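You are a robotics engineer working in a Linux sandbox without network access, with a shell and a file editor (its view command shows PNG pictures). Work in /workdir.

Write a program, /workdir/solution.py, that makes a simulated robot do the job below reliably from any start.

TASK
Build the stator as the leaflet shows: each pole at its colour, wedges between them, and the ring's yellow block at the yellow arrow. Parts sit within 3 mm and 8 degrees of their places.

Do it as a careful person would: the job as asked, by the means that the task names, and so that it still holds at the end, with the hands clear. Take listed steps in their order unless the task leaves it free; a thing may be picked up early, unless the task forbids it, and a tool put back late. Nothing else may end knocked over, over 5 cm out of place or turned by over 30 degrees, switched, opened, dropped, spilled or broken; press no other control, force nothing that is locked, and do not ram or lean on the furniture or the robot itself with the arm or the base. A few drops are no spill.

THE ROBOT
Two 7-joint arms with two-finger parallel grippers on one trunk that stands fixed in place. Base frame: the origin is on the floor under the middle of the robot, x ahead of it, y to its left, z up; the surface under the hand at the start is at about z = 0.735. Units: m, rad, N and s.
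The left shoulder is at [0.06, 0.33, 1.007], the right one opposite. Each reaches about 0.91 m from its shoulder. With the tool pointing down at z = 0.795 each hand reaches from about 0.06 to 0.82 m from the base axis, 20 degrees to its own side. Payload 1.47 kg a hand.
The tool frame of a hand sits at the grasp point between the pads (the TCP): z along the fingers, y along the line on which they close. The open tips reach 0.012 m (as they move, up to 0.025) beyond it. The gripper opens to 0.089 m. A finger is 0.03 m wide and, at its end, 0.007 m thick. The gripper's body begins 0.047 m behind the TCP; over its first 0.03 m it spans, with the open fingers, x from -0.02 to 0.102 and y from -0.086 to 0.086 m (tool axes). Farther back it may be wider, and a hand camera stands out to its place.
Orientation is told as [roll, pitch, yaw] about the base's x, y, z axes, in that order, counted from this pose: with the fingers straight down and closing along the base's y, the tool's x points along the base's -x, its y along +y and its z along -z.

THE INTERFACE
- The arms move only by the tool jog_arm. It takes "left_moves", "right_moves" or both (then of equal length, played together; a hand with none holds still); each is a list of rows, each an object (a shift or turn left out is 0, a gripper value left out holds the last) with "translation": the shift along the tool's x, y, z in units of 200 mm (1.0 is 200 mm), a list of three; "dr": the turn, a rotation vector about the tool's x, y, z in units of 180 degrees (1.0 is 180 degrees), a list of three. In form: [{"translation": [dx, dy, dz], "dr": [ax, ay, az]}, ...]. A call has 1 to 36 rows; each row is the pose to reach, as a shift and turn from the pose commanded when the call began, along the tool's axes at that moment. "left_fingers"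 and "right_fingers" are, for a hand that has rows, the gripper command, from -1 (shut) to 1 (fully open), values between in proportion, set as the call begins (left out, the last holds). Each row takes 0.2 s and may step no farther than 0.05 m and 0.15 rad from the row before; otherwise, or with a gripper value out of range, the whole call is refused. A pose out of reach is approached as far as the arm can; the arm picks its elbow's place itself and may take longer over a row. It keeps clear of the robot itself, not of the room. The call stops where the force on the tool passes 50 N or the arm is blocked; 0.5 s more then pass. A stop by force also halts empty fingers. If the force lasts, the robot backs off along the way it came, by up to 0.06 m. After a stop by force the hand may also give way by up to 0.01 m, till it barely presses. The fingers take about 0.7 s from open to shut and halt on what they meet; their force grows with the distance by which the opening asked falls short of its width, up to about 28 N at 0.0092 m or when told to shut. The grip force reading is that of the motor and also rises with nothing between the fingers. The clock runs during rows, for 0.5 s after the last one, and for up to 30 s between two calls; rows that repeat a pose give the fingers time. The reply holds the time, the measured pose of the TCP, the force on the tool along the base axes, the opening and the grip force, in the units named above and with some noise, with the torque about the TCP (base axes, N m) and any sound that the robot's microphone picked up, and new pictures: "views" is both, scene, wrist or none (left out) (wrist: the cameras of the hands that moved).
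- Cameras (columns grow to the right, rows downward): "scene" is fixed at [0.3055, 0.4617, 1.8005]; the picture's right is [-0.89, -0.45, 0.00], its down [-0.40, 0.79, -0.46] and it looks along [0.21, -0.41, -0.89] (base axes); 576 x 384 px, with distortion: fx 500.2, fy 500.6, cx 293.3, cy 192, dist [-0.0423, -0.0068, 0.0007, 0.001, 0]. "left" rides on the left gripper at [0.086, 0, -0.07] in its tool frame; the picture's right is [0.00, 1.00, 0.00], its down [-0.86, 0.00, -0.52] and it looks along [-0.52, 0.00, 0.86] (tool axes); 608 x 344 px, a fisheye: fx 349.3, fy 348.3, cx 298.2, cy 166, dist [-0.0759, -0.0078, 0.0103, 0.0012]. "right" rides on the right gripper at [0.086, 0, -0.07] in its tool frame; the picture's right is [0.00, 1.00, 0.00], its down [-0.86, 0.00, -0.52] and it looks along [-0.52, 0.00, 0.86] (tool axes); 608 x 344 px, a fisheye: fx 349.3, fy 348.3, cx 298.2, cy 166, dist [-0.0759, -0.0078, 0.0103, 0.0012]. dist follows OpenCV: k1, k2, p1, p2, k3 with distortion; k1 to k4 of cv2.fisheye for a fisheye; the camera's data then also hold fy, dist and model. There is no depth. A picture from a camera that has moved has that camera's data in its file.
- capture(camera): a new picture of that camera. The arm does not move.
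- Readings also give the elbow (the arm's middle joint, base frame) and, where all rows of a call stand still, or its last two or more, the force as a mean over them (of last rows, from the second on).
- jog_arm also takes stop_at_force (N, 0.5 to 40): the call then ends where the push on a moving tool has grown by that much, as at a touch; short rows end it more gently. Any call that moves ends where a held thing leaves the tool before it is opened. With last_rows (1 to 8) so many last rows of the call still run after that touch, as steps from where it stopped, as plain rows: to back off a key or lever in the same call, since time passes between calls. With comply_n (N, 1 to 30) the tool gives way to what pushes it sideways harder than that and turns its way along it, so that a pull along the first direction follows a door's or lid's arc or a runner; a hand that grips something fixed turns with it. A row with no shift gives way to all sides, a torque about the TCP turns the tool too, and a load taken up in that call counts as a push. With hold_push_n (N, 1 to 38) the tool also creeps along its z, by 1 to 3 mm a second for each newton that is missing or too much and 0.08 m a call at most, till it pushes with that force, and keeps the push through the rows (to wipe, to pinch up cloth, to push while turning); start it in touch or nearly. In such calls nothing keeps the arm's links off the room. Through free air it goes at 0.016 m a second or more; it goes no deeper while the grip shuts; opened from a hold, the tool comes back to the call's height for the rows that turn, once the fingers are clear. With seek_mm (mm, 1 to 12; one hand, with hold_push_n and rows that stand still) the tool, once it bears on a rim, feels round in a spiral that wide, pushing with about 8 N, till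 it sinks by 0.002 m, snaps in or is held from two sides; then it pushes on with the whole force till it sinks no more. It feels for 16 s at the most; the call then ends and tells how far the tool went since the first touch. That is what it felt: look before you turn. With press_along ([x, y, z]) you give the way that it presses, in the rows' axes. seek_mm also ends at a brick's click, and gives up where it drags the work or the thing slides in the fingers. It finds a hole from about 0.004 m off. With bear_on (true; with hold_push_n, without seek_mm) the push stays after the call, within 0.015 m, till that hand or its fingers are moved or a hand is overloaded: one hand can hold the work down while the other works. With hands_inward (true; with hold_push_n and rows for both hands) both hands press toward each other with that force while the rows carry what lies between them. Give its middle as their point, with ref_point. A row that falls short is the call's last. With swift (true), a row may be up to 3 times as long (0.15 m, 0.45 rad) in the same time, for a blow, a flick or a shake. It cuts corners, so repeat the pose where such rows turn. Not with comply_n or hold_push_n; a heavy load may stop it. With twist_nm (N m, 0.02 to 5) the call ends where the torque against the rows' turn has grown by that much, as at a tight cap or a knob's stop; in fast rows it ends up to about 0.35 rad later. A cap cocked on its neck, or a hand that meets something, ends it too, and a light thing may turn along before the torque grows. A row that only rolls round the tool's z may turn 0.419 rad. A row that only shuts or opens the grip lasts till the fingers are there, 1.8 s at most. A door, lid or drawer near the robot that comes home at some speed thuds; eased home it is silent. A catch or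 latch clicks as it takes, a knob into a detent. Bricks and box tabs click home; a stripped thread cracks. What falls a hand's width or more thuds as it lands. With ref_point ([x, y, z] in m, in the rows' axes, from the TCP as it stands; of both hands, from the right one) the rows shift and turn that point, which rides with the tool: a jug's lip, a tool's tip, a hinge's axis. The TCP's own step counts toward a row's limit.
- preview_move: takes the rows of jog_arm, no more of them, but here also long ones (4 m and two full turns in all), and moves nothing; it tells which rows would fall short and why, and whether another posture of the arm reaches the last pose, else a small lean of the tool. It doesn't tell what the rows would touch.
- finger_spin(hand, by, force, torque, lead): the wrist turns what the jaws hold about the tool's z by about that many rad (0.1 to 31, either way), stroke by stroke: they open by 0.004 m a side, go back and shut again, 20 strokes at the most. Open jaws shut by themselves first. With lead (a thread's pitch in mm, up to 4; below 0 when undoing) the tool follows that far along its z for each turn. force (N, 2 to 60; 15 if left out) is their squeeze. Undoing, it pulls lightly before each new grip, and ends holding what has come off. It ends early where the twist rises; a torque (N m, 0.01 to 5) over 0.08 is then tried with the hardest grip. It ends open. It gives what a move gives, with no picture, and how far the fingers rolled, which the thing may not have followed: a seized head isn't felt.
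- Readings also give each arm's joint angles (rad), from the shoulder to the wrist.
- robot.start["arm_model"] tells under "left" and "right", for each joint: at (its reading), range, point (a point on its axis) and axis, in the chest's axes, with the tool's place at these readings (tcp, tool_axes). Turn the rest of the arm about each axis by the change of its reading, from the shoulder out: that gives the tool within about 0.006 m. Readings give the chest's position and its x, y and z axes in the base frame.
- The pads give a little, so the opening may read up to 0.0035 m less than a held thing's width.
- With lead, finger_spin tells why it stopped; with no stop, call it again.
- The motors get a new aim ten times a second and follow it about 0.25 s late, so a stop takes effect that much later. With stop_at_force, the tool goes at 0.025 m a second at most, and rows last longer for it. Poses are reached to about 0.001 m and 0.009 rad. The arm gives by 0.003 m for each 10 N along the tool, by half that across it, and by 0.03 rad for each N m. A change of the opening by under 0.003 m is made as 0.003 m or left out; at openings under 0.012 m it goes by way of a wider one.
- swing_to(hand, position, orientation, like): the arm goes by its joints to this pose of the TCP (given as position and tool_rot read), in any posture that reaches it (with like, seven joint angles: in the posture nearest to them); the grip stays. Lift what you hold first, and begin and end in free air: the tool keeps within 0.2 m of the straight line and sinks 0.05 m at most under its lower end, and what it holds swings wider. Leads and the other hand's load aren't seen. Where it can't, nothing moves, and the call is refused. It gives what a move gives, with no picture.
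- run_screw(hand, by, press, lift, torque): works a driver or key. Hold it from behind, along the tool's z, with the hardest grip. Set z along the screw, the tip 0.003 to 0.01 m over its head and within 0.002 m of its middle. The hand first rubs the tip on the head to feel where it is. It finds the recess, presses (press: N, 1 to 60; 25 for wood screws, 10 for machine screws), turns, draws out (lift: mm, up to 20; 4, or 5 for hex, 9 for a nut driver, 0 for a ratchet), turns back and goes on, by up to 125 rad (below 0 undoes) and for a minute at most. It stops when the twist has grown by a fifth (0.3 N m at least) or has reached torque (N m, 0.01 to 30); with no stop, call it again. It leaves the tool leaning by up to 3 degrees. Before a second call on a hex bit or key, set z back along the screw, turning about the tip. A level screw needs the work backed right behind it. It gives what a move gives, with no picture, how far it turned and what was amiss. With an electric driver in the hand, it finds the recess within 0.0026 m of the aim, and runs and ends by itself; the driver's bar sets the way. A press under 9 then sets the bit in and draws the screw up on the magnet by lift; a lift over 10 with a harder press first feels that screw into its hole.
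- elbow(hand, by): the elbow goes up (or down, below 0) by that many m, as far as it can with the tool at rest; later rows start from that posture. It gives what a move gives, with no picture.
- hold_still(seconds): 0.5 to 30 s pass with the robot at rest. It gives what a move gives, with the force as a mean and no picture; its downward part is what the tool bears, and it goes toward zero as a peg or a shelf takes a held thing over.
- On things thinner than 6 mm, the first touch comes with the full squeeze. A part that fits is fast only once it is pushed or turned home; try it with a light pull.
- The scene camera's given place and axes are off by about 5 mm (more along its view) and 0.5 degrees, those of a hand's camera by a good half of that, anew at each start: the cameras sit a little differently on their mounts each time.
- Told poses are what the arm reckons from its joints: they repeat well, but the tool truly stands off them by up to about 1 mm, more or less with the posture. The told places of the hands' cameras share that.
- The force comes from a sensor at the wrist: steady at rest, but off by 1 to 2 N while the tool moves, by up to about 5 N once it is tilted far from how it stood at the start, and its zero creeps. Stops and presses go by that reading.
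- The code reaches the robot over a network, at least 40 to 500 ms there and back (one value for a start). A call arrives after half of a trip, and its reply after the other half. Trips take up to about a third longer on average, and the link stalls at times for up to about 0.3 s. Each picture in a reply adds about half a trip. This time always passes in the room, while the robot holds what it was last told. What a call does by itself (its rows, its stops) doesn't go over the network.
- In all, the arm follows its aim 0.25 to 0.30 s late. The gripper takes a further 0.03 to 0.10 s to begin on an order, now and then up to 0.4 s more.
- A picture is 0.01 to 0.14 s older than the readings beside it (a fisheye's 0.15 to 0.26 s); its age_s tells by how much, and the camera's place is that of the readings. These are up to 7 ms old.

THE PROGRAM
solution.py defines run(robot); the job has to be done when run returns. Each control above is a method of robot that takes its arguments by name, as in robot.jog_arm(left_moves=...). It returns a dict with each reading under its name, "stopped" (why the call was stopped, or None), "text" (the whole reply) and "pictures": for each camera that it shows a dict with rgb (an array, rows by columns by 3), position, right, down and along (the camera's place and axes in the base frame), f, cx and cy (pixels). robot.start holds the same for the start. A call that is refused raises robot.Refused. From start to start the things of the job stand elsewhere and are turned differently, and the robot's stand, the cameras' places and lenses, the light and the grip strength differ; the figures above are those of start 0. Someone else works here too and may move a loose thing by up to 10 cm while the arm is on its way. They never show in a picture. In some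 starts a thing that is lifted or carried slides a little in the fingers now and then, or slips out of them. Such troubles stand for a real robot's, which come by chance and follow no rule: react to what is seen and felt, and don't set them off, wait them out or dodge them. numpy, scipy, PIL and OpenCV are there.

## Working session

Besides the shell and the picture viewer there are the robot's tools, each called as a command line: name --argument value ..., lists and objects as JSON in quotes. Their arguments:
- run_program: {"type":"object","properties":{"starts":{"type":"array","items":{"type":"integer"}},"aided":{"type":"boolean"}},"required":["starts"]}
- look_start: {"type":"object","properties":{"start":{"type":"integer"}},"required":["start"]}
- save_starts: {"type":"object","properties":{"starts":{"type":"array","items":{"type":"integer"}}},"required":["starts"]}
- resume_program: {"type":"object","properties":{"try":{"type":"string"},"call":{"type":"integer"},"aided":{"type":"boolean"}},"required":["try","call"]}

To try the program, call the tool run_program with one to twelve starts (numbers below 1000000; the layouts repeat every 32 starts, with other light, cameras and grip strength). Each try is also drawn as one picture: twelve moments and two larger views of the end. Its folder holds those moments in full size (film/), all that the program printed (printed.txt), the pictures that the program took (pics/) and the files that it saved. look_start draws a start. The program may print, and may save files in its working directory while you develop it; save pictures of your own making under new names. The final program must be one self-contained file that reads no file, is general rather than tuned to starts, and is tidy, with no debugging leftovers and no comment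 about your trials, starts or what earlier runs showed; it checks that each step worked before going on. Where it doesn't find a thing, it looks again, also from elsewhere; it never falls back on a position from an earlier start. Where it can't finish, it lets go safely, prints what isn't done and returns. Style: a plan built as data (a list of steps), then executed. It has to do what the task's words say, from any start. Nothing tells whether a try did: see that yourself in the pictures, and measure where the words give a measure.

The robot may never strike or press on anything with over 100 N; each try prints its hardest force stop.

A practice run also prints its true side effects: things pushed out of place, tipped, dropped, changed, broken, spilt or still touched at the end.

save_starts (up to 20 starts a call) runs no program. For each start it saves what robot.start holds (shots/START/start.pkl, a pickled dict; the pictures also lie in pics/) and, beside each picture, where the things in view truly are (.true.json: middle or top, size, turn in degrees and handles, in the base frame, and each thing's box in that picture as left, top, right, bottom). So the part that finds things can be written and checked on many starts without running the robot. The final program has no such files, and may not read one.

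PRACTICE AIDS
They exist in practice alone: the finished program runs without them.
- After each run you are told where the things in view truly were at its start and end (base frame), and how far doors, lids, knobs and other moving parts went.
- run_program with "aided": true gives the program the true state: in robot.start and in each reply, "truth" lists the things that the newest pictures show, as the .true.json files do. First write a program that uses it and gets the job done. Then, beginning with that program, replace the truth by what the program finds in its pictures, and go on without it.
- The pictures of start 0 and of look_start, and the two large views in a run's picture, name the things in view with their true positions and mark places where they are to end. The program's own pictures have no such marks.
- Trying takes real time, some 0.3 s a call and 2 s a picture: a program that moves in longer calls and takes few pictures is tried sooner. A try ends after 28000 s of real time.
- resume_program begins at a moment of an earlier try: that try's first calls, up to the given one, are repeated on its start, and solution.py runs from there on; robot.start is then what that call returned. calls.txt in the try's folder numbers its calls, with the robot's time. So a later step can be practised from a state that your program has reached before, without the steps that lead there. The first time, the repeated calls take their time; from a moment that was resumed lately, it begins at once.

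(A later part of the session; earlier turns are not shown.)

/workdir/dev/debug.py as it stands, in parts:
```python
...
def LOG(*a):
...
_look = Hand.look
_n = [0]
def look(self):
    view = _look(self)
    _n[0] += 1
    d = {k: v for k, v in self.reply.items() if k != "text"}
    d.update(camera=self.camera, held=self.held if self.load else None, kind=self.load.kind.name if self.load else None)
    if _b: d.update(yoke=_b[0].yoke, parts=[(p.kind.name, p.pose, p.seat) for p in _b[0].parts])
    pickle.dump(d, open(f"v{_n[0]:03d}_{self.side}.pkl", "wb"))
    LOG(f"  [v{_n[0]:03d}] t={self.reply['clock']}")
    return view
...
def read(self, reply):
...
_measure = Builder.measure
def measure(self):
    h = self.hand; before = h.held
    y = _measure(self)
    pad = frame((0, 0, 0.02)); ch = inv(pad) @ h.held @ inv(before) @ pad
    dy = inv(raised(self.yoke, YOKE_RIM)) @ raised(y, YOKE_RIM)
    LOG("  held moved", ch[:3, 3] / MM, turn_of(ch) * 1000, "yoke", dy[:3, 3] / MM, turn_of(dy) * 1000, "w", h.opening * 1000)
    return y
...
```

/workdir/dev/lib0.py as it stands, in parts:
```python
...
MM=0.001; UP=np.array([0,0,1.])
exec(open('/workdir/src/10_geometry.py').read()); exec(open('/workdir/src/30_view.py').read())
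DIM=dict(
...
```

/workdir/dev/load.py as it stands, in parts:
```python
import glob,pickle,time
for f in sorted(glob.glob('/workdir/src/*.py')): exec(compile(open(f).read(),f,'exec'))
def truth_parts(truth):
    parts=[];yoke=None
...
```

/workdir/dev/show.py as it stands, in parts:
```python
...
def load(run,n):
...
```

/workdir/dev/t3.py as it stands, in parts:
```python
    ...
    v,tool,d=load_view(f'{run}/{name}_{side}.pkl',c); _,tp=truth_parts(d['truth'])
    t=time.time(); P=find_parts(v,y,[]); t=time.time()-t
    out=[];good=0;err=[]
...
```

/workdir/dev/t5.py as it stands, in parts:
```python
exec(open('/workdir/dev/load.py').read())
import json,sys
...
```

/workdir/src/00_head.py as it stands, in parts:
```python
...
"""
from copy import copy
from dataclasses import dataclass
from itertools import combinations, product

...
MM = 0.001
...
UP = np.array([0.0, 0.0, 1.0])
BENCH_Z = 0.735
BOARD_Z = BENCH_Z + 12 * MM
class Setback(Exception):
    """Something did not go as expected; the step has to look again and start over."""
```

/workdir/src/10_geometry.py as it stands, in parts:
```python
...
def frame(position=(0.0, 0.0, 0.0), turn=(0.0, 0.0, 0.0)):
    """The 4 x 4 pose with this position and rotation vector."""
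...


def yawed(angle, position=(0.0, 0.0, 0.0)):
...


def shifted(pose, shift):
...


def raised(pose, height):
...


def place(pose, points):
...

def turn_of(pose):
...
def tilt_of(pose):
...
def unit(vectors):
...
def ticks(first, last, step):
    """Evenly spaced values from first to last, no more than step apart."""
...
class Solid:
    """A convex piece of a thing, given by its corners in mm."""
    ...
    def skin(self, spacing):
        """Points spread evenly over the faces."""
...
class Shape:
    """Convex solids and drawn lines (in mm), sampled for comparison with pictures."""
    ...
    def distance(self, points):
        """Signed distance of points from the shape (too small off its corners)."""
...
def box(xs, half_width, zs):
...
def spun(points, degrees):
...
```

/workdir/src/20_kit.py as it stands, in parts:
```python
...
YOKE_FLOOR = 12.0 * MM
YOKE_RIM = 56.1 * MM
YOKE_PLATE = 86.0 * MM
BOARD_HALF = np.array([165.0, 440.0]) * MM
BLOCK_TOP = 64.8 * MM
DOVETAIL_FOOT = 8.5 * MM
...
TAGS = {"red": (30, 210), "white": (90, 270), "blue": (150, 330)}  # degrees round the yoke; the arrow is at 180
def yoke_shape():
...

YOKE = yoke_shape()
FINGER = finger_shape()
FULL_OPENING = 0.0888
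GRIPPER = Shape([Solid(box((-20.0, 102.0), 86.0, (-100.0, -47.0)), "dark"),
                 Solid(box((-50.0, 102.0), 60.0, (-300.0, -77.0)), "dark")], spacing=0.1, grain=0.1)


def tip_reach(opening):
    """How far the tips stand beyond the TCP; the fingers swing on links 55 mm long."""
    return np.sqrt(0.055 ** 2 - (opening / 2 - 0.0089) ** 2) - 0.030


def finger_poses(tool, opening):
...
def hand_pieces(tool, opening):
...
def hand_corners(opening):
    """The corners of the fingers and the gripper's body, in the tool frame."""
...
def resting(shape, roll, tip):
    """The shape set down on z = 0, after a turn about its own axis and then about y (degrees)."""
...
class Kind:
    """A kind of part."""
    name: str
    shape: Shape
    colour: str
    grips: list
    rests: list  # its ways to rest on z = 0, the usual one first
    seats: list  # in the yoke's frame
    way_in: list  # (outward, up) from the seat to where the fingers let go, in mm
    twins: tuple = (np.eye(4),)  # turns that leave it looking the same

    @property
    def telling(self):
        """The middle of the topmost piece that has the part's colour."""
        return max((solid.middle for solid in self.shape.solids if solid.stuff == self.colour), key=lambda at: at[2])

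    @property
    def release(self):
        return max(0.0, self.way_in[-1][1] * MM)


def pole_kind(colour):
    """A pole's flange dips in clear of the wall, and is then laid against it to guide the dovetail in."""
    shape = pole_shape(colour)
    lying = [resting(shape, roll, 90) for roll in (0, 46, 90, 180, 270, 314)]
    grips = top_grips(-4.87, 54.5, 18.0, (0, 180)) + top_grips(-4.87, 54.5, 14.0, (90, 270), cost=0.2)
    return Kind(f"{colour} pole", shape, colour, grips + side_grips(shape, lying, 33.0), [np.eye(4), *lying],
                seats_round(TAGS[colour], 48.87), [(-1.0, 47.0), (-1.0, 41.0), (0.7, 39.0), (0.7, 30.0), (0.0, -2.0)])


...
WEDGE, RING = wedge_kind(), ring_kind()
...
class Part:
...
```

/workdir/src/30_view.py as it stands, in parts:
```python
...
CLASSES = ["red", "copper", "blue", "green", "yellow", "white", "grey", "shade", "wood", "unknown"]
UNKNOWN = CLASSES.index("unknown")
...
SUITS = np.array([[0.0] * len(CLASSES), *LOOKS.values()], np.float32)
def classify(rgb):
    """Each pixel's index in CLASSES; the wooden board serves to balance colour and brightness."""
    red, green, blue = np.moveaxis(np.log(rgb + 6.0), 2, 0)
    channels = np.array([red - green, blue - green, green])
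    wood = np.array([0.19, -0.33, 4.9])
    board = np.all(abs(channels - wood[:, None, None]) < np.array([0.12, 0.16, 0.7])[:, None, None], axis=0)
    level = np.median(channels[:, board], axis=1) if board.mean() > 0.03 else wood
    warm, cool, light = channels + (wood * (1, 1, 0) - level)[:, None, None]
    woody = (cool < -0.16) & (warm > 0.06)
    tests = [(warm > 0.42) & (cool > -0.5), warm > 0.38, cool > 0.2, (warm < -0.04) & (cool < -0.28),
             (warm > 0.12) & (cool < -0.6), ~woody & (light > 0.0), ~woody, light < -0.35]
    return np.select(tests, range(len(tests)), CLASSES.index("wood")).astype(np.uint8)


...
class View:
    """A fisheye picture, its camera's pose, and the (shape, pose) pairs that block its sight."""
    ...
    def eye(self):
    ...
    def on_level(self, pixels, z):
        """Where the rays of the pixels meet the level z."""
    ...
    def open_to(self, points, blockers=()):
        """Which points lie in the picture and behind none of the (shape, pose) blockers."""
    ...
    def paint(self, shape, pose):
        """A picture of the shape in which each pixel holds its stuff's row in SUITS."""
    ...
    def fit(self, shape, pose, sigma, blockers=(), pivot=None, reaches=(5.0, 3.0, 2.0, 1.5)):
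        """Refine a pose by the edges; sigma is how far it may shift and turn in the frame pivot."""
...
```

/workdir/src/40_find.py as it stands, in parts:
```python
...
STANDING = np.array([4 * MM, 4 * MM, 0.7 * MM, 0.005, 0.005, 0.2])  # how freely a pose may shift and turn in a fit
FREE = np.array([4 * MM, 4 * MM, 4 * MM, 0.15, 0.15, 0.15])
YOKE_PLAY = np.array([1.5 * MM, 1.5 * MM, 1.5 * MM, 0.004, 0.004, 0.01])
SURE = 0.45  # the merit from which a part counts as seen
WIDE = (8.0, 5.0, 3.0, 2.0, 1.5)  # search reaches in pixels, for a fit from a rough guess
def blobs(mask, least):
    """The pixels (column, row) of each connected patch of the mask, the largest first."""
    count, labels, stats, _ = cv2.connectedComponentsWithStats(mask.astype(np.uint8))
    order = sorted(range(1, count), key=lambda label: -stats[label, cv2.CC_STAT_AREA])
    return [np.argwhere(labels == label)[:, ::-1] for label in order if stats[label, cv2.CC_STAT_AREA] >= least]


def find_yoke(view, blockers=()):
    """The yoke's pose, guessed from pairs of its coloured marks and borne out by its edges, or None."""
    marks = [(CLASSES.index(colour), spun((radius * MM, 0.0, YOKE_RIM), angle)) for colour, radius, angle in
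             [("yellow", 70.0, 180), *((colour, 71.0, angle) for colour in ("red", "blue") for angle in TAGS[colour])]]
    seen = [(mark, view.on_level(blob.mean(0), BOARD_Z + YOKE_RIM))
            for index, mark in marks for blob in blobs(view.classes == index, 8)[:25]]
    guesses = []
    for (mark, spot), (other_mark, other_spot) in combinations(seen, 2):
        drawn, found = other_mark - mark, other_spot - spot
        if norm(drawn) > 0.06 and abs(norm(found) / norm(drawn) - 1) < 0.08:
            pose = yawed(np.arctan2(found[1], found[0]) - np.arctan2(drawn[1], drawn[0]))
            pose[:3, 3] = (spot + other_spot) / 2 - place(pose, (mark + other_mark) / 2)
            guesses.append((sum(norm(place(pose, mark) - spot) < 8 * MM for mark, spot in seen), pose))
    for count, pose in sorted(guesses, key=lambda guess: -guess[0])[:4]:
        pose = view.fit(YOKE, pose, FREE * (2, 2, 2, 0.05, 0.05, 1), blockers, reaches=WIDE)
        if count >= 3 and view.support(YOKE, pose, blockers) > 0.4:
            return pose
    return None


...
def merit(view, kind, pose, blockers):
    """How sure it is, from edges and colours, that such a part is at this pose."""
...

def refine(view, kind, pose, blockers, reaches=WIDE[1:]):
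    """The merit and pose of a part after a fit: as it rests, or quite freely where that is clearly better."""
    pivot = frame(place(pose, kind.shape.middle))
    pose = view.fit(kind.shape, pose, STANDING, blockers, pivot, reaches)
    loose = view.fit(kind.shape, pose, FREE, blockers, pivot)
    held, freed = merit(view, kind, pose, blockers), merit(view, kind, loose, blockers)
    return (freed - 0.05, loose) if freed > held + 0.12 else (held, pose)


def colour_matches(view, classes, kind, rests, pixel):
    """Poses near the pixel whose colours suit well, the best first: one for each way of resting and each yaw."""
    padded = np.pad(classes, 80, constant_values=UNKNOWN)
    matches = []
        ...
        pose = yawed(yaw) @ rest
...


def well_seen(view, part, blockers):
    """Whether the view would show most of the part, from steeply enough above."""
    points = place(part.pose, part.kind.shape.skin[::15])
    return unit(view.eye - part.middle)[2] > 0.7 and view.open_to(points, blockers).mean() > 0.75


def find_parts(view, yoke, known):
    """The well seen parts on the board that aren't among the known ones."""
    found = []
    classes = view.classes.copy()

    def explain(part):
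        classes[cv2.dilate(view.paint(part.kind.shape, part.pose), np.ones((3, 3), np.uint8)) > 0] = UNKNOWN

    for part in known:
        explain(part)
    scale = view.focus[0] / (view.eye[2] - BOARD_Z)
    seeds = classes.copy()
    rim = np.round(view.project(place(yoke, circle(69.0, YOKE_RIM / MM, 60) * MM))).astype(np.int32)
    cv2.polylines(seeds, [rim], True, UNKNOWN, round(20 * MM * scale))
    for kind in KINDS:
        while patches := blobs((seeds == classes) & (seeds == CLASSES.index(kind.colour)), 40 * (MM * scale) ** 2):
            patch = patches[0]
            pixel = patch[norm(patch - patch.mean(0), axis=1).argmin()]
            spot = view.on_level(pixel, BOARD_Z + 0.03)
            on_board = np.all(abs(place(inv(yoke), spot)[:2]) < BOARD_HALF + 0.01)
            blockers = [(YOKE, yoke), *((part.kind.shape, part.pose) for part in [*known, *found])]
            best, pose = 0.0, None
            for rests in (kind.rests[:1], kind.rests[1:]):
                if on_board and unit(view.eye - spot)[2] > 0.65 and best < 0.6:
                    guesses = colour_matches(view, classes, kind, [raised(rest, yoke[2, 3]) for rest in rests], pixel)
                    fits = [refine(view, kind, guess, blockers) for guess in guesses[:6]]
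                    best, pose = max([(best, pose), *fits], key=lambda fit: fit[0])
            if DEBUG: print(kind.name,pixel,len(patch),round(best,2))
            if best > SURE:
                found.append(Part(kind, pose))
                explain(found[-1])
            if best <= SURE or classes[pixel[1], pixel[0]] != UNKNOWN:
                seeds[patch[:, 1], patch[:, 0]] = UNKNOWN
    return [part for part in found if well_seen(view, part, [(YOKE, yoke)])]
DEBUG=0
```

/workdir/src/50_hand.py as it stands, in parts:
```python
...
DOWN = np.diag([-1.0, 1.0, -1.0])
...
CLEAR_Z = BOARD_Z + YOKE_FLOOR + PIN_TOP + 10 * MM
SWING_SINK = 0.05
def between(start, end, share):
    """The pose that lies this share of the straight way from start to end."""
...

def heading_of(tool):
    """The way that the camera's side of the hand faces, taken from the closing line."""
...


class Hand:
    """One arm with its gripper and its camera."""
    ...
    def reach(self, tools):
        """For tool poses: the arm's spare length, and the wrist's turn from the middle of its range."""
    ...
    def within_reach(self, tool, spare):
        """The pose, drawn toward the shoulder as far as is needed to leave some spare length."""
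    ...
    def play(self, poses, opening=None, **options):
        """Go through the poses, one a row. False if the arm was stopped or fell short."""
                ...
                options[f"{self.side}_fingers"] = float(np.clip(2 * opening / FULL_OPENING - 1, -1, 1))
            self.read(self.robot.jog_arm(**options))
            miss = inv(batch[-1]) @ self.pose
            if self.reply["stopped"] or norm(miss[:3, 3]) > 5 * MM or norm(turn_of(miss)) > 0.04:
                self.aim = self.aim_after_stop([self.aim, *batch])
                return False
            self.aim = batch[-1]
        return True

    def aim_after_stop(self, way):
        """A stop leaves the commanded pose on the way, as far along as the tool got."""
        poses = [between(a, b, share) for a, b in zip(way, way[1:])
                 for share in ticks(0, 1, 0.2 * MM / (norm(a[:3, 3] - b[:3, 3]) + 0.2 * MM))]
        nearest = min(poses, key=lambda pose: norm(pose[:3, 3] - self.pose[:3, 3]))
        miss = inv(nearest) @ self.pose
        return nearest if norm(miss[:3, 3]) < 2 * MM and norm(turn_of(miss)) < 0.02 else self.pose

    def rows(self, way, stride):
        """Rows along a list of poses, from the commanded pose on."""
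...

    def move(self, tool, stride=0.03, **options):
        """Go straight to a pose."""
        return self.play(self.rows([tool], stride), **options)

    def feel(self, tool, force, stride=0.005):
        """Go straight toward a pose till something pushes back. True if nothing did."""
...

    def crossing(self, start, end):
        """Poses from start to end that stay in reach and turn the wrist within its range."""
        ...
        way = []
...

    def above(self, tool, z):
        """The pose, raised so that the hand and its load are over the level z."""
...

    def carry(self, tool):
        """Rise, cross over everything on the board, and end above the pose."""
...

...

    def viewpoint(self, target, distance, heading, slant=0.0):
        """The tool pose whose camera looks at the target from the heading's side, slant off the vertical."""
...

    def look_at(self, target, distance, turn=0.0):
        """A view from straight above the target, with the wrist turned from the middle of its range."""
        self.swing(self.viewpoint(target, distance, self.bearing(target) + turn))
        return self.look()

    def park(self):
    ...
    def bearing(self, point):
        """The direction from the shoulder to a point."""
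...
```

```bash
cd /workdir; python3 - <<'P'
s=open('src/20_kit.py').read()
s=s.replace("(0, 46, 90, 180, 270, 314)","(0, 44, 88.5, 180, 271.5, 316)")
s=s.replace("box((-50.0, 102.0), 60.0, (-300.0, -77.0))","box((-50.0, 115.0), 60.0, (-300.0, -77.0))")
s=s.replace("YOKE = yoke_shape()\n",'''YOKE = yoke_shape()
MARKS = Shape([Solid(spun(box((67.4, 74.5), 9.1, (56.0, 56.3)), angle), colour)
               for colour, angles in [*TAGS.items(), ("yellow", (180,))] for angle in angles])
HANDLES = Shape([Solid(np.add(box((-55.0, 55.0), 12.0, (0.0, 38.0)), (0.0, y, 0.0)), "steel") for y in (-420, 420)],
                grain=4 * MM)
''')
s=s.replace('''def tip_reach(''','''def ground(yoke, points):
    """The level of the yoke's plate, the board or the bench under the points."""
    x, y, _ = abs(place(inv(yoke), points)).T
    on = [np.maximum(x, y) < YOKE_PLATE, (x < BOARD_HALF[0]) & (y < BOARD_HALF[1])]
    return yoke[2, 3] + np.select(on, [10 * MM, 0.0], BENCH_Z - BOARD_Z)


def tip_reach(''')
s=s.replace('''    @property
    def body(self):
        return self.kind.shape, self.pose
''','''    @property
    def body(self):
        return self.kind.shape, self.pose


def count(parts, kind):
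    return sum(part.kind is kind for part in parts)
''')
open('src/20_kit.py','w').write(s)

s=open('src/30_view.py').read()
s=s.replace("~woody & (light > 0.0)","~woody & (light > 0.0) & (warm > -0.06)")
open('src/30_view.py','w').write(s)

s=open('src/40_find.py').read()
a=s.index('    marks = [(CLASSES'); b=s.index('    guesses = []')
s=s[:a]+'''    seen = [(mark.middle, view.on_level(blob.mean(0), BOARD_Z + YOKE_RIM)) for mark in MARKS.solids
            if mark.stuff != "white" for blob in blobs(view.classes == CLASSES.index(mark.stuff), 8)[:25]]
'''+s[b:]
s=s.replace("for count, pose in sorted(guesses","for votes, pose in sorted(guesses").replace("if count >= 3","if votes >= 3").replace("    count, labels, stats, _ =","    total, labels, stats, _ =").replace("range(1, count)","range(1, total)")
a=s.index('def refine'); b=s.index('def colour_matches')
s=s[:a]+'''def best_fit(view, kind, likely, others, blockers):
    """The merit and pose of the likely fit, or of another where that is clearly better."""
    fits = [(merit(view, kind, likely, blockers), likely)]
    fits += [(merit(view, kind, pose, blockers) - 0.08, pose) for pose in others]
    return max(fits, key=lambda fit: fit[0])


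def refine(view, kind, pose, blockers):
    """The merit and pose of a loose part, fitted from a rough guess."""
    pivot = frame(place(pose, kind.shape.middle))
    pose = view.fit(kind.shape, pose, STANDING, blockers, pivot, WIDE[1:])
    return best_fit(view, kind, pose, [view.fit(kind.shape, pose, FREE, blockers, pivot, WIDE)], blockers)


'''+s[b:]
a=s.index('def well_seen')
s=s[:a]+'''def well_seen(view, part, blockers):
    """Whether the view would show most of the part, from steeply enough above."""
    points = place(part.pose, part.kind.shape.skin[::15])
    return unit(view.eye - part.middle)[2] > 0.7 and view.open_to(points, blockers).mean() > 0.65


def explain(view, classes, shape, pose):
    """Strike the colours that this thing accounts for from the classes."""
    painted = view.paint(shape, pose)
    own = np.flatnonzero(SUITS[np.unique(painted), :CLASSES.index("grey")].max(0) > 0)
    classes[(cv2.dilate(painted, np.ones((5, 5), np.uint8)) > 0) & np.isin(classes, own)] = UNKNOWN


def attitudes(kind, effort):
    """How a part may rest: as usual (effort 0), fallen (1), or propped up or on top of something (2)."""
    if effort < 2:
        return kind.rests[1:] if effort else kind.rests[:1]
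    tilted = [resting(kind.shape, roll, tip) for roll in range(0, 360, 60) for tip in (22, 45, 68, 115)]
    return [raised(rest, height) for rest in [*kind.rests, *tilted] for height in (0.0, 0.032, 0.065)]


def find_parts(view, yoke, known, effort):
    """The well seen parts that the known ones fall short of."""
    found = []
    classes = view.classes.copy()
    for shape, pose in [(MARKS, yoke), *(part.body for part in known)]:
        explain(view, classes, shape, pose)
    least = 40 * (MM * view.focus[0] / (view.eye[2] - BOARD_Z)) ** 2
    for kind in KINDS:
        untried = classes == CLASSES.index(kind.colour)
        while count(known + found, kind) < len(kind.seats) and (patches := blobs(untried & (classes != UNKNOWN), least)):
            patch = patches[0]
            pixel = patch[norm(patch - patch.mean(0), axis=1).argmin()]
            spot = view.on_level(pixel, BOARD_Z + 0.03)
            nearby = np.all(abs(place(inv(yoke), spot - (0.04 * effort, 0.0, 0.0) * np.array(-1))[:2]) < BOARD_HALF + 0.06 * effort)
            if nearby and unit(view.eye - spot)[2] > 0.68:
                blockers = [(YOKE, yoke), *(part.body for part in known + found)]
                rests = [raised(rest, ground(yoke, spot)) for rest in attitudes(kind, effort)]
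                guesses = colour_matches(view, classes, kind, rests, pixel)[:6 * (1 + effort)]
                sureness, pose = max((refine(view, kind, guess, blockers) for guess in guesses),
                                     key=lambda fit: fit[0], default=(0.0, None))
                if DEBUG: print(kind.name,pixel,len(patch),round(sureness,2))
                if sureness > SURE and well_seen(view, Part(kind, pose), blockers[:1]):
                    found.append(Part(kind, pose))
                    explain(view, classes, kind.shape, pose)
            if classes[pixel[1], pixel[0]] != UNKNOWN:
                untried[patch[:, 1], patch[:, 0]] = False
    return found
DEBUG=0
'''
s=s.replace("nearby = np.all(abs(place(inv(yoke), spot - (0.04 * effort, 0.0, 0.0) * np.array(-1))[:2]) < BOARD_HALF + 0.06 * effort)",
 "x, y, _ = place(inv(yoke), spot)\n            nearby = x < LEAFLET_FOOT and np.all(np.abs((x, y)) < BOARD_HALF + 0.08 * effort)")
open('src/40_find.py','w').write(s)
s=open('src/20_kit.py').read()
s=s.replace("BLOCK_TOP =","LEAFLET_FOOT, LEAFLET_LEAN = 200 * MM, 0.62  # it leans back from behind the board\nBLOCK_TOP =")
open('src/20_kit.py','w').write(s)

s=open('src/50_hand.py').read()
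s=s.replace('''            self.read(self.robot.jog_arm(**options))
            miss = inv(batch[-1]) @ self.pose
            if self.reply["stopped"] or norm(miss[:3, 3]) > 5 * MM or norm(turn_of(miss)) > 0.04:
                self.aim = self.aim_after_stop([self.aim, *batch])
                return False
            self.aim = batch[-1]
        return True
''','''            self.read(self.robot.jog_arm(**options))
            miss = inv(batch[-1]) @ self.pose
            arrived = not self.reply["stopped"] and norm(miss[:3, 3]) < 5 * MM and norm(turn_of(miss)) < 0.04
            self.aim = batch[-1] if arrived else self.aim_after_stop([self.aim, *batch])
            self.mind_load()
            if not arrived:
                return False
        return True

    def mind_load(self):
        if self.load and (self.opening < 5 * MM or "left the tool" in (self.reply["stopped"] or "")):
            name, self.load, self.aim = self.load.kind.name, None, self.pose
            raise Setback(f"the {name} slipped out of the fingers")
''')
a=s.index('    def feel('); b=s.index('    def crossing')
s=s[:a]+'''    def feel(self, way, force):
        """Go slowly along the poses till something pushes back. True if nothing did."""
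        return self.play([row for start, end in zip([self.aim, *way], way) for row in rows([start, end], 5 * MM)],
                         stop_at_force=force)

'''+s[b:]
a=s.index('    def rows('); b=s.index('    def move(')
s=s[:a]+s[b:]
s=s.replace("self.rows([tool], stride), **options","rows([self.aim, tool], stride)").replace("def move(self, tool, stride=0.03, **options)","def move(self, tool, stride=0.03)")
s=s.replace('''def heading_of(''','''def rows(way, stride):
    """Evenly spaced poses along a way, without its first."""
    steps = [inv(a) @ b for a, b in zip(way, way[1:])]
    length = np.cumsum([0.0] + [max(norm(step[:3, 3]) / stride, norm(turn_of(step)) / 0.13, 1e-6) for step in steps])
    places = np.interp(ticks(0.0, length[-1], 1.0)[1:], length, np.arange(len(way)))
    legs = np.minimum(places.astype(int), len(steps) - 1)
    return [between(way[leg], way[leg + 1], at - leg) for leg, at in zip(legs, places)]


def heading_of(''')
a=s.index('    def carry('); b=s.index('    def viewpoint')
s=s[:a]+'''    def rise(self, z):
        """Go straight up, as far as the arm reaches, till the hand and its load are over the level z."""
        tool = self.above(self.aim, z)
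        if tool[2, 3] > self.aim[2, 3] + 1 * MM:
            self.move(self.within_reach(tool, 2 * MM))

    def carry(self, tool):
        """Rise, cross over everything on the board, and end above the pose."""
        self.rise(CLEAR_Z)
        if tilt_of(inv(self.aim) @ yawed(heading_of(self.aim) - heading_of(tool)) @ tool) > 0.4:
            self.swing(tool)
        way = [self.above(pose, CLEAR_Z) for pose in self.crossing(self.aim, self.above(tool, CLEAR_Z))]
        if not self.play(rows([self.aim, *way], 0.03)):
            raise Setback(f"the {self.side} hand didn't get there ({self.reply['stopped'] or 'out of reach'})")

    def swing(self, tool):
        """Go by the joints to a pose, or high above it, and bring the arm into an easy posture."""
        self.rise(CLEAR_Z + SWING_SINK)
        tool = self.within_reach(self.above(tool, CLEAR_Z + SWING_SINK), 0.015)
        like = [-self.outward * self.bearing(tool[:3, 3]), 0.5, 0.0, 1.5, 0.0, 1.1, self.outward * self.reach(tool)[1]]
        angles = Rotation.from_matrix(tool[:3, :3] @ DOWN).as_euler("xyz")
        try:
            self.read(self.robot.swing_to(hand=self.side, position=tool[:3, 3].tolist(), orientation=angles.tolist(),
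                                          like=[float(angle) for angle in like]))
        except self.robot.Refused:
            self.play(rows([self.above(pose, CLEAR_Z) for pose in self.crossing(self.aim, tool)], 0.03))
        else:
            self.aim = self.pose if self.reply["stopped"] else tool
            self.mind_load()

    def set_fingers(self, opening):
        self.play([self.aim] * 2, opening)

    def look(self, opening=None):
        """A view taken at rest, if need be after setting the fingers."""
        still = 1 if opening is None or abs(opening - self.opening) < 2 * MM else 4
        self.play([self.aim] * still, opening, views="wrist")
        fingers = [(FINGER, pose) for pose in finger_poses(self.pose, self.opening)]
        return View(self.reply["pictures"][self.side], self.pose @ self.camera, fingers)

'''+s[b:]
s=s.replace("        return self.look()\n","        return self.look(FULL_OPENING)\n")
open('src/50_hand.py','w').write(s)
P
cat > src/60_route.py <<'P'
# ---------------------------------------------------------------- choosing hands and grips

JAW_MARGINS = (6 * MM, 3.5 * MM)  # gaps between pad and part with which the fingers come down, if there is room
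RELEASE_MARGIN = 3 * MM
DETOUR = 6.0  # the cost of setting a part down on the way


@dataclass
class Move:
    """One pick and place: to the seat with this index, or, without one, to a pose on the board."""
    cost: float
    hand: Hand
    part: Part
    grip: Grip
    target: np.ndarray
    seat: int | None = None


def backed_off(tool, distance):
    """The tool moved as nearly upward as it can without a shift along its closing line."""
    return shifted(tool, distance * unit(UP - tool[2, 1] * tool[:3, 1]))


class Room:
    """What the hands have to keep clear of."""

    def __init__(self, yoke, parts):
        self.yoke = yoke
        bodies = [(YOKE, yoke), (HANDLES, yoke), *(part.body for part in parts)]
        self.points = np.vstack([place(pose, shape.skin) for shape, pose in bodies])

    def admits(self, tool, opening):
        """Whether the hand can come down to this pose."""
        for shape, pose in [piece for back in (0.0, 0.02) for piece in hand_pieces(backed_off(tool, back), opening)]:
            margin = 0.8 * MM if shape is FINGER else 5 * MM
            corners = place(pose, shape.corners)
            x, _, z = place(inv(self.yoke), corners).T
            near = np.all((self.points > corners.min(0) - margin) & (self.points < corners.max(0) + margin), axis=1)
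            if (np.any(corners[:, 2] < ground(self.yoke, corners) + margin) or np.any(x > LEAFLET_FOOT + LEAFLET_LEAN * z)
                    or np.any(shape.distance(place(inv(pose), self.points[near])) < margin)):
                return False
        return True

    def opening_for(self, pose, grip):
        """The opening with which the fingers can come down on a part at this pose, or None."""
        return next((opening for opening in grip.width + 2 * np.array(JAW_MARGINS)
                     if self.admits(pose @ grip.tool, opening)), None)

    def stops(self, kind):
        """Poses at which a part could be set down on the board, and what their lack of room costs."""
        rests = [rest for rest in kind.rests if place(rest, kind.shape.corners)[:, 2].min() < 1 * MM]
        poses, costs = [], []
        for spot in place(self.yoke, list(product(ticks(-0.11, 0.11, 0.045), ticks(-0.34, 0.34, 0.045), [0.0]))):
            room = norm(self.points[:, :2] - spot[:2], axis=1).min() - kind.shape.radius
            for rest, yaw in product(rests, np.radians(range(0, 360, 30))) if room > 0.0 else ():
                poses.append(yawed(yaw, spot) @ shifted(rest, place(rest, kind.shape.middle) * (-1, -1, 0)))
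                costs.append(DETOUR + 40.0 * max(0.0, 0.06 - room))
        return np.array(poses).reshape(-1, 4, 4), np.array(costs)


def strain(hands, kind, poses):
    """The cost, by pose, hand and grip, of holding a part there and of lifting it clear from there."""
    heights = poses[:, 2, :].T
    lowest = (np.c_[kind.shape.corners, np.ones(len(kind.shape.corners))] @ heights).min(0)
    tools = poses[:, None] @ np.array([grip.tool for grip in kind.grips])
    corners = np.array([place(grip.tool, hand_corners(grip.width)) for grip in kind.grips])
    sound = ((corners @ heights[:3]).min(1) + heights[3] > lowest - 1 * MM).T
    sound &= (tools[..., 2, 2] < -0.4) & (abs(tools[..., 2, 1]) < 0.6)
    lifted = tools.copy()
    lifted[..., 2, 3] += (CLEAR_Z - lowest)[:, None]
    costs = []
    for hand in hands:
        spare, wrist = hand.reach(lifted)
        wrist = np.maximum(abs(wrist), abs(hand.reach(tools)[1]))
        cost = (np.maximum(0.0, 0.05 - spare) / 0.017) ** 2 + 2 * np.maximum(0.0, wrist - 2.0) ** 2 + abs(spare - 0.2)
        costs.append(np.where(sound & (spare > 5 * MM) & (spare < 0.3) & (wrist < 2.7), cost, np.inf))
    return np.stack(costs, axis=1) + [grip.cost for grip in kind.grips] + 4 * tools[:, None, :, 2, 1] ** 2


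def best_move(hands, room, part, seat):
    """The cheapest first move that brings the part to the seat, directly or by way of stops, or None."""
    kind = part.kind
    goal = room.yoke @ raised(kind.seats[seat], kind.release)
    pick, put = strain(hands, kind, np.array([part.pose, goal]))
    for index, grip in enumerate(kind.grips):
        if np.isfinite(pick[:, index]).any() and room.opening_for(part.pose, grip) is None:
            pick[:, index] = np.inf
        if not (grip.seating and room.admits(goal @ grip.tool, grip.width + 2 * RELEASE_MARGIN)):
            put[:, index] = np.inf
    hand, grip = np.unravel_index((pick + put).argmin(), pick.shape)
    best = Move((pick + put).min(), hands[hand], part, kind.grips[grip], goal, seat)
    if best.cost > DETOUR and np.isfinite(pick).any():
        stops, stay = room.stops(kind)
        there = strain(hands, kind, stops)
        onward = put
        for _ in range(2):
            onward = np.minimum(onward, (via := there + (stay + (there + onward).min(axis=(1, 2)))[:, None, None]).min(0))
        total = pick + via
        for stop, hand, grip in zip(*np.unravel_index(np.argsort(total, axis=None)[:200], total.shape)):
            move = Move(total[stop, hand, grip], hands[hand], part, kind.grips[grip], stops[stop])
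            if move.cost < best.cost and room.opening_for(move.target, move.grip):
                best = move
    return best if np.isfinite(best.cost) else None


def next_move(hands, yoke, parts, kind):
    """Share out the loose parts of a kind among its free seats, and give the move to begin with, or None."""
    loose = [part for part in parts if part.kind is kind and part.seat is None]
    seats = sorted(set(range(len(kind.seats))) - {part.seat for part in parts if part.kind is kind})
    moves, costs = {}, np.full((len(loose), len(seats)), 1e3)
    for row, part in enumerate(loose):
        room = Room(yoke, [other for other in parts if other is not part])
        part.pose = min((part.pose @ twin for twin in kind.twins),
                        key=lambda pose: (pose[:3, 2] @ (1.0, 0.0, -3.0)))
        for column, seat in enumerate(seats):
            if move := best_move(hands, room, part, seat):
                moves[row, column], costs[row, column] = move, move.cost
    chosen = [moves[pair] for pair in zip(*linear_sum_assignment(costs)) if pair in moves]
    return min(chosen, key=lambda move: move.cost + (move.hand is not hands[0]), default=None)
P
cat > src/70_work.py <<'P'
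# ---------------------------------------------------------------- working

AS_GRIPPED = np.array([0.4 * MM, 0.4 * MM, 0.2 * MM, 0.004, 0.004, 0.008])  # how freely a part may move in a fit
SLID = np.array([3 * MM, 0.6 * MM, 3 * MM, 0.012, 0.12, 0.012])
IN_SEAT = np.array([1 * MM, 1 * MM, 3 * MM, 0.02, 0.02, 0.03])
NUDGES = [(0.0, 0.0), (0.0, 0.0), (0.0, 0.7), (0.0, -0.7), (0.8, 0.0), (-0.8, 0.0)]  # mm, for each try at a seat
LOOKOUTS = [(0.62, 0.05), (0.5, 0.3), (0.5, -0.15), (0.75, 0.25), (0.35, 0.1)]  # for the left hand; mirrored for the right
STATIONS = [(-0.03, 0.19, 0.33), (-0.03, -0.19, 0.33), (0.0, 0.0, 0.26),  # over the board, in the yoke's frame
            *((x, y, 0.25) for y in (-0.14, -0.33, 0.14, 0.33) for x in (-0.15, 0.06))]


class Builder:
    """The robot's two hands and what it knows of the kit."""

    def __init__(self, robot):
        self.hands = [Hand(robot, side) for side in ("left", "right")]  # the one at work comes first
        self.yoke = None
        self.parts = []
        self.picked_at = None

    @property
    def hand(self):
        return self.hands[0]

    def others(self, part):
        return [other for other in self.parts if other is not part]

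    def blockers(self, part):
        return [(YOKE, self.yoke), *(other.body for other in self.others(part))]

    def seated(self, kind):
        return count([part for part in self.parts if part.seat is not None], kind)

    def switch_to(self, hand):
        """Give the room over the board to this hand."""
        if hand is not self.hand:
            self.hand.park()
            self.hands.reverse()
        if not hand.calibrated:
            self.calibrate()

    # ---- keeping track

    def search_yoke(self):
        self.hands[1].park()
        for _ in range(2):
            for x, y in LOOKOUTS:
                yoke = find_yoke(self.hand.look_at(np.array([x, y * self.hand.outward, BOARD_Z]), 0.4))
                if yoke is not None:
                    self.yoke = yoke
                    return self.calibrate()
            self.hand.park()
            self.hands.reverse()
        raise Setback("the yoke isn't to be seen")

    def calibrate(self):
        """Measure the working hand's camera, and with it the yoke."""
        hand, views, yokes = self.hand, [], []
        for turn in (-1.0, 0.0, 1.0, 0.5, -0.5):
            view = hand.look_at(self.yoke[:3, 3] + 0.03 * UP, 0.22, turn)
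            yoke = find_yoke(view, [part.body for part in self.parts])
            if yoke is not None:
                views.append(view)
                yokes.append(yoke)
            if len(views) == 3:
                hand.camera, self.yoke = calibrate(views, yokes, hand.camera)
                hand.calibrated = True
                return
        raise Setback(f"the {hand.side} camera doesn't get a good view of the yoke")

    def yoke_in(self, view, load=()):
        """The yoke's pose as this view shows it."""
        blockers = [*load, *(part.body for part in self.parts)]
        return view.fit(YOKE, self.yoke, YOKE_PLAY, blockers, raised(self.yoke, YOKE_RIM))

    def take_stock(self, view, effort):
        """Update the loose parts from a view: refine those it shows, forget those gone, add missing ones."""
        for part in [part for part in self.parts if part.seat is None]:
            if well_seen(view, part, self.blockers(part)):
                sureness, part.pose = refine(view, part.kind, part.pose, self.blockers(part))
                if sureness < SURE:
                    self.parts.remove(part)
        for level in range(effort + 1):
            self.parts += find_parts(view, self.yoke, self.parts, level)

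    def missing(self):
        return [kind.name for kind in KINDS if count(self.parts, kind) < len(kind.seats)]

    def look_over(self, spot, height):
        """A view of a spot from above, by a hand that reaches there."""
        if norm((spot - self.hand.shoulder)[:2]) > max(0.72, norm((spot - self.hands[1].shoulder)[:2])):
            self.switch_to(self.hands[1])
        return self.hand.look_at(np.array([*spot[:2], BOARD_Z]), height)

    def survey(self):
        """Look over the board from more and more places till all parts are accounted for."""
        views = []
        for x, y, height in STATIONS:
            if not self.missing():
                return
            views.append(self.look_over(place(self.yoke, (x, y, 0.0)), height))
            self.take_stock(views[-1], 0)
            if len(views) >= 2:
                for effort, view in product((1, 2), views if len(views) == 2 else views[-1:]):
                    self.parts += find_parts(view, self.yoke, self.parts, effort)

    # ---- picking up and setting down

    def sight(self, move):
        """Bring the hand over the part and see that it is still where the move expects it."""
        hand, part, grip = move.hand, move.part, move.grip
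        expected = part.pose
        if grip.seating and tilt_of(part.pose) < 0.2:
            hand.swing(part.pose @ grip.tool)
            view = hand.look(grip.width + 2 * JAW_MARGINS[0])
        else:
            view = hand.look_at(part.middle, 0.2)
        sureness, part.pose = refine(view, part.kind, part.pose, self.blockers(part))
        LOG("  sight", sureness, (inv(expected) @ part.pose)[:3, 3] / MM, turn_of(inv(expected) @ part.pose) * 1000)
        if sureness < 0.35:
            self.parts.remove(part)
            raise Setback(f"the {part.kind.name} is no longer where it was")

    def pick(self, move):
        hand, part, grip = move.hand, move.part, move.grip
        self.switch_to(hand)
        self.sight(move)
        opening = Room(self.yoke, self.others(part)).opening_for(part.pose, grip)
        if opening is None:
            raise Setback(f"there is no room for the fingers at the {part.kind.name}")
        tool = part.pose @ grip.tool
        if abs(hand.opening - opening) > 1.5 * MM:
            hand.set_fingers(opening)
        if norm(turn_of(inv(hand.aim) @ tool)) > 0.3:
            hand.swing(tool)
        hand.carry(backed_off(tool, 0.04))
        if not hand.feel([backed_off(tool, 0.04), tool] if not grip.seating else [tool], 4.0):
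            raise Setback(f"the fingers met something on their way to the {part.kind.name}")
        hand.set_fingers(0.0)
        LOG("  gripped", hand.opening * 1000, grip.width * 1000, hand.force)
        if not (0.85 if grip.seating else 0.5) * grip.width < hand.opening < grip.width + 3 * MM:
            raise Setback(f"the fingers missed the {part.kind.name}")
        self.parts.remove(part)
        self.picked_at = hand.aim
        held = inv(hand.pose) @ part.pose
        askew = held @ grip.tool
        hand.load, hand.held = part, frame((0.0, -askew[1, 3], 0.0), turn_of(askew) * (-1, 0, -1)) @ held

    def measure(self, rolls=()):
        """Look at how the part sits in the fingers; gives the yoke's pose as the same picture shows it."""
        hand, kind = self.hand, self.hand.load.kind
        view = hand.look()
        pose = hand.pose @ hand.held
        pads = hand.pose @ frame((0.0, 0.0, tip_reach(hand.opening) - 5 * MM))
        slid = [view.fit(kind.shape, raised(pads @ frame(turn=(0.0, swing, 0.0)) @ inv(pads) @ pose, -slide), SLID, (),
                         pads, WIDE[1:]) for slide, swing in product((0.0, 4 * MM, 8 * MM), (0.0, -0.15, 0.15))]
        rolled = [view.fit(kind.shape, pose @ yawed(roll), FREE, (), pads, WIDE) for roll in rolls]
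        sureness, pose = best_fit(view, kind, view.fit(kind.shape, pose, AS_GRIPPED, (), pads), slid + rolled, ())
        LOG("  in hand", sureness)
        if sureness < 0.3:
            raise Setback(f"the {kind.name} doesn't sit in the fingers as it should")
        hand.held = inv(hand.pose) @ pose
        return self.yoke_in(view, [(kind.shape, pose)])

    def let_go(self):
        """Open a little and rise; the part is taken to stay as it was held."""
        hand = self.hand
        part, hand.load = hand.load, None
        part.pose = hand.pose @ hand.held
        self.parts.append(part)
        hand.set_fingers(hand.opening + 2 * RELEASE_MARGIN)
        hand.move(backed_off(hand.aim, 0.02), 0.01)
        hand.rise(CLEAR_Z)
        return part

    def set_down(self, target):
        """Set the held part down on the board with the target's tilt, whichever way it has rolled in the fingers."""
        hand, shape = self.hand, self.hand.load.kind.shape
        hand.carry(target @ inv(hand.held))
        self.measure(rolls=np.radians(range(-45, 46, 15)))
        tool = hand.aim
        if tilt_of(target) < 0.1:
            upright = Rotation.align_vectors([UP], [(tool @ hand.held)[:3, 2]])[0].as_rotvec()
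            tool = frame(tool[:3, 3], upright) @ frame(-tool[:3, 3]) @ tool
        tool = raised(tool, target[2, 3] + place(target, shape.corners)[:, 2].min() - target[2, 3]
                      - place(tool @ hand.held, shape.corners)[:, 2].min())
        hand.move(raised(tool, 15 * MM), 0.02)
        hand.feel([raised(tool, -3 * MM)], 1.5)
        LOG("  set down", (hand.pose - tool)[:3, 3] / MM, hand.force)
        self.let_go()

    # ---- seating

    def insert(self, seat):
        """Lower the held part into its seat by feel; where it lands on an edge, look and try again."""
        hand, kind = self.hand, self.hand.load.kind
        hand.carry(self.yoke @ kind.seats[seat] @ inv(hand.held))
        for nudge in NUDGES:
            goal = self.measure() @ kind.seats[seat]
            way = [goal @ frame(np.array([outward + nudge[0], nudge[1], up]) * MM) @ inv(hand.held)
                   for outward, up in kind.way_in]
            hand.feel([hand.above(way[0], hand.lowest()), *way], 5.0)
            rel = inv(goal) @ hand.pose @ hand.held
            LOG("  down", rel[:3, 3] / MM, turn_of(rel) * 1000, "F", goal[:3, :3].T @ hand.force, bool(hand.reply["stopped"]), "spare", hand.reach(hand.pose)[0] * 1000, hand.joints)
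            height = (inv(goal) @ hand.pose @ hand.held)[2, 3]
            if height < kind.release + 2.5 * MM:
                return self.let_go()
            hand.move(raised(hand.aim, max(height, kind.way_in[0][1] * MM) - height + 4 * MM), 0.01)
        raise Setback(f"the {kind.name} doesn't go in")

    def offset(self, view, part, seat):
        """The pose, in the seat's frame, at which the view shows the part, or None."""
        kind, blockers = part.kind, self.blockers(part)
        goal = self.yoke_in(view) @ kind.seats[seat]
        fits = [view.fit(kind.shape, raised(goal, height), IN_SEAT, blockers) for height in np.arange(0, 17, 4) * MM]
        sureness, pose = best_fit(view, kind, fits[0], fits[1:], blockers)
        LOG("  check", (inv(goal) @ pose)[:3, 3] / MM, turn_of(inv(goal) @ pose) * 1000, sureness)
        return inv(goal) @ pose if sureness > 0.3 else None

    def press(self, part):
        """Push a wedge home with the shut fingers."""
        hand = self.hand
        hand.set_fingers(0.0)
        top = place(part.pose, (1 * MM, 0.0, BLOCK_TOP))
        tips = place(hand.aim, np.vstack([place(pose, FINGER.corners) for pose in finger_poses(np.eye(4), 0.0)]))
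        tool = shifted(hand.aim, top - tips[tips[:, 2] < tips[:, 2].min() + 0.3 * MM].mean(0))
        hand.carry(tool)
        hand.feel([raised(tool, self.yoke[2, 3] + YOKE_FLOOR - part.pose[2, 3] - 4 * MM)], 20.0)
        hand.rise(CLEAR_Z)

    def confirm(self, part, seat):
        """See that the part has gone home; a wedge that stands high is pushed."""
        for pushes in range(3):
            part.pose = self.yoke @ part.kind.seats[seat]
            offset = self.offset(self.hand.look(), part, seat)
            if offset is None:
                self.parts.remove(part)
                raise Setback(f"the {part.kind.name} isn't in its seat")
            part.pose = part.pose @ offset
            if norm(place(offset, part.kind.shape.middle) - part.kind.shape.middle) < 2.3 * MM and norm(turn_of(offset)) < 0.1:
                part.seat = seat
                return
            if part.kind is not WEDGE or pushes == 2:
                raise Setback(f"the {part.kind.name} hasn't gone home")
            self.press(part)

    def fill(self, kind, number):
        """See to it that so many parts of a kind are seated."""
        for _ in range(4 * number):
            if self.seated(kind) >= number:
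                return
            move = next_move(self.hands, self.yoke, self.parts, kind)
            if move is None:
                raise Setback(f"no {kind.name} is to be seen and reached")
            LOG("==", kind.name, move.hand.side, move.seat, round(move.cost, 1), "lean", np.degrees(np.arccos(-move.grip.tool[2, 2])), move.part.middle * 1000, "tilt", np.degrees(tilt_of(move.part.pose)), move.hand.reply["clock"])
            self.pick(move)
            if move.seat is None:
                self.set_down(move.target)
            else:
                self.confirm(self.insert(move.seat), move.seat)
        if self.seated(kind) < number:
            raise Setback(f"the {kind.name} keeps being set down elsewhere")

    # ---- after a setback, and at the end

    def empty_hand(self):
        """Take a part that is still held back to where it came from, and get the hand clear."""
        hand = self.hand
        with suppress(Setback):
            if hand.load:
                hand.carry(self.picked_at)
        with suppress(Setback):
            if hand.load:
                hand.feel([raised(hand.aim, self.picked_at[2, 3] - hand.aim[2, 3] - 2 * MM)], 2.0)
                self.let_go()
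        if hand.opening < 5 * MM or hand.reply[f"{hand.side}_gripper_force"] > 10.0:
            hand.set_fingers(hand.opening + 2 * RELEASE_MARGIN)
        hand.rise(CLEAR_Z)

    def recover(self):
        """Look at what has happened where the hand was, and find all parts again."""
        spot = self.hand.pose[:3, 3]
        self.empty_hand()
        if self.yoke is not None and self.hand.calibrated:
            self.take_stock(self.look_over(spot, 0.3), 1)
            self.survey()

    def withdraw(self):
        self.empty_hand()
        self.hand.set_fingers(FULL_OPENING)
        self.hand.park()


# ---------------------------------------------------------------- the plan

TRIES = 8
PLAN = [
    ("find the yoke", Builder.search_yoke),
    ("find the parts", Builder.survey),
    *((f"seat {kind.name} {number}", partial(Builder.fill, kind=kind, number=number))
      for kind in KINDS for number in range(1, len(kind.seats) + 1)),
]


def carry_out(builder, words, action):
    """Do one step, looking again after each setback. True if it worked."""
    for attempt in range(TRIES):
        try:
            if attempt:
                builder.recover()
            action(builder)
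            return True
        except (Setback, builder.hand.robot.Refused) as setback:
            print(f"{words}: {setback}")
            LOG("!!", f"{words}: {setback}", builder.hand.pose[:3, 3] * 1000, builder.hand.reply["clock"])
    return False


def run(robot):
    builder = Builder(robot)
    left = list(PLAN)
    while left and carry_out(builder, *left[0]):
        left.pop(0)
    builder.withdraw()
    print("Not done: " + ", ".join(words for words, _ in left) if left else "The stator is built.")
P
python3 - <<'P'
s=open('/workdir/src/00_head.py').read()
s=s.replace("from copy import copy\n","from contextlib import suppress\nfrom copy import copy\n").replace("from itertools","from functools import partial\nfrom itertools")
open('/workdir/src/00_head.py','w').write(s)
s=open('/workdir/src/50_hand.py').read()
a=s.index('    def above('); b=s.index('    def rise(')
s=s[:a]+'''    def lowest(self, tool=None):
        """The level of the lowest point of the hand and its load."""
        points = hand_corners(self.opening)
        if self.load:
            points = np.vstack([points, place(self.held, self.load.kind.shape.corners)])
        return place(self.aim if tool is None else tool, points)[:, 2].min()

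    def above(self, tool, z):
        """The pose, raised so that the hand and its load are over the level z."""
        return raised(tool, max(0.0, z - self.lowest(tool)))

'''+s[b:]
open('/workdir/src/50_hand.py','w').write(s)
s=open('/workdir/dev/debug.py').read()
s=s.replace("def look(self):\n    view = _look(self)","def look(self, *a):\n    view = _look(self, *a)").replace("def measure(self):","def measure(self, **k):").replace("_measure(self)","_measure(self, **k)")
s+='''
_stock = Builder.take_stock
def stock(self, view, effort):
    t = _time.time(); before = list(self.parts); _stock(self, view, effort)
    LOG("  stock", effort, "lost", [p.kind.name for p in before if p not in self.parts], "new", [(p.kind.name, (p.middle * 1000).round().astype(int).tolist(), round(np.degrees(tilt_of(p.pose)))) for p in self.parts if p not in before] if before else len(self.parts), "missing", self.missing(), _time.time() - t)
Builder.take_stock = stock
_next = next_move
def next_move(*a):
    t = _time.time(); m = _next(*a)
    if _time.time() - t > 3: LOG("  planning took", _time.time() - t)
    return m
'''
open('/workdir/dev/debug.py','w').write(s)
s=open('/workdir/dev/t3.py').read()
s=s.replace("find_parts(v,y,[])","find_parts(v,y,[],0)")
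open('/workdir/dev/t3.py','w').write(s)
s=open('/workdir/dev/load.py').read()
s=s.replace("import glob,pickle,time\n","import glob,pickle,time\ndef LOG(*a): pass\n")
open('/workdir/dev/load.py','w').write(s)
P
python3 dev/t3.py mid | cut -c1-150; python3 dev/t5.py 0 6 16 18 23 30
```

```text
start1 left mid 6 [ 1.5  1.6 -5.9] [] miss ['wedge', 'wedge'] 2.0
start1 right mid 7 [ 1.9  4.8 -5.6] [] miss [] 3.4
start10 left mid 6 [ 1.3  0.5 -6.3] [] miss ['wedge', 'wedge'] 1.7
start10 right mid 7 [ 1.3  0.5 -6.6] [] miss [] 2.8
start13 left mid 6 [ 2.7  0.5 -6.3] [] miss ['wedge'] 1.8
start13 right mid 7 [ 1.5  3.5 -5.6] [] miss [] 2.4
start16 left mid 6 [ 1.1  0.6 -6. ] [] miss ['wedge', 'wedge'] 1.7
start16 right mid 7 [ 1.5  2.  -5.6] [] miss [] 2.9
start2 left mid 6 [ 1.3  1.5 -6.1] [] miss ['wedge', 'wedge'] 1.5
start2 right mid 7 [ 0.8  2.7 -6.2] [] miss [] 2.2
start3 left mid 6 [ 1.4  1.7 -6.1] [] miss ['wedge', 'wedge'] 1.5
start3 right mid 7 [ 2.2  1.4 -7.2] [] miss [] 2.1
start4 left mid 6 [ 0.9  0.9 -6.2] [] miss ['wedge', 'wedge'] 1.2
start5 left mid 6 [ 0.9  1.  -6.5] [] miss ['wedge', 'wedge'] 1.2
start5 right mid 7 [ 1.1  2.6 -6.2] [] miss [] 2.9
start6 left mid 6 [ 1.3  1.4 -6.6] [] miss ['wedge', 'wedge'] 1.5
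start7 left mid 6 [ 0.9  0.9 -6.7] [] miss ['wedge', 'wedge'] 1.3
start7 right mid 8 [ 1.1  4.6 -5.8] [] miss [] 2.6
0 [0.6  0.05] l0 l10 l0 l0 l0 l0 l0 l0 l0 r0 r0 r0 r0 15
6 [ 0.7 -0.1] r20 l40 l30 l20* r30 r30 l20 r0 r0 r20 r20 r30 r40(23) r0 15
16 [ 0.7  -0.05] l20 l40(22) l20 l30 l20 l0* r30 r0 r20 r20 r20 l30 r40(17) r10 15
18 [ 0.7  -0.05] l30 r20 l40 l10* l30 l20 l30 l30 r0 r20 r20 r20 r40(16) r10 15
23 [ 0.65 -0.1 ] r0 r40 l20 l40 l10 l0* r10 r0 r0 r0 r0 r20 r20 r0 16
30 [ 0.7  -0.05] r10 l40(22) l30 l10* l30 l20 l0* r30 r0 r20 r20 r20 l30 r40(16) r10 14
```

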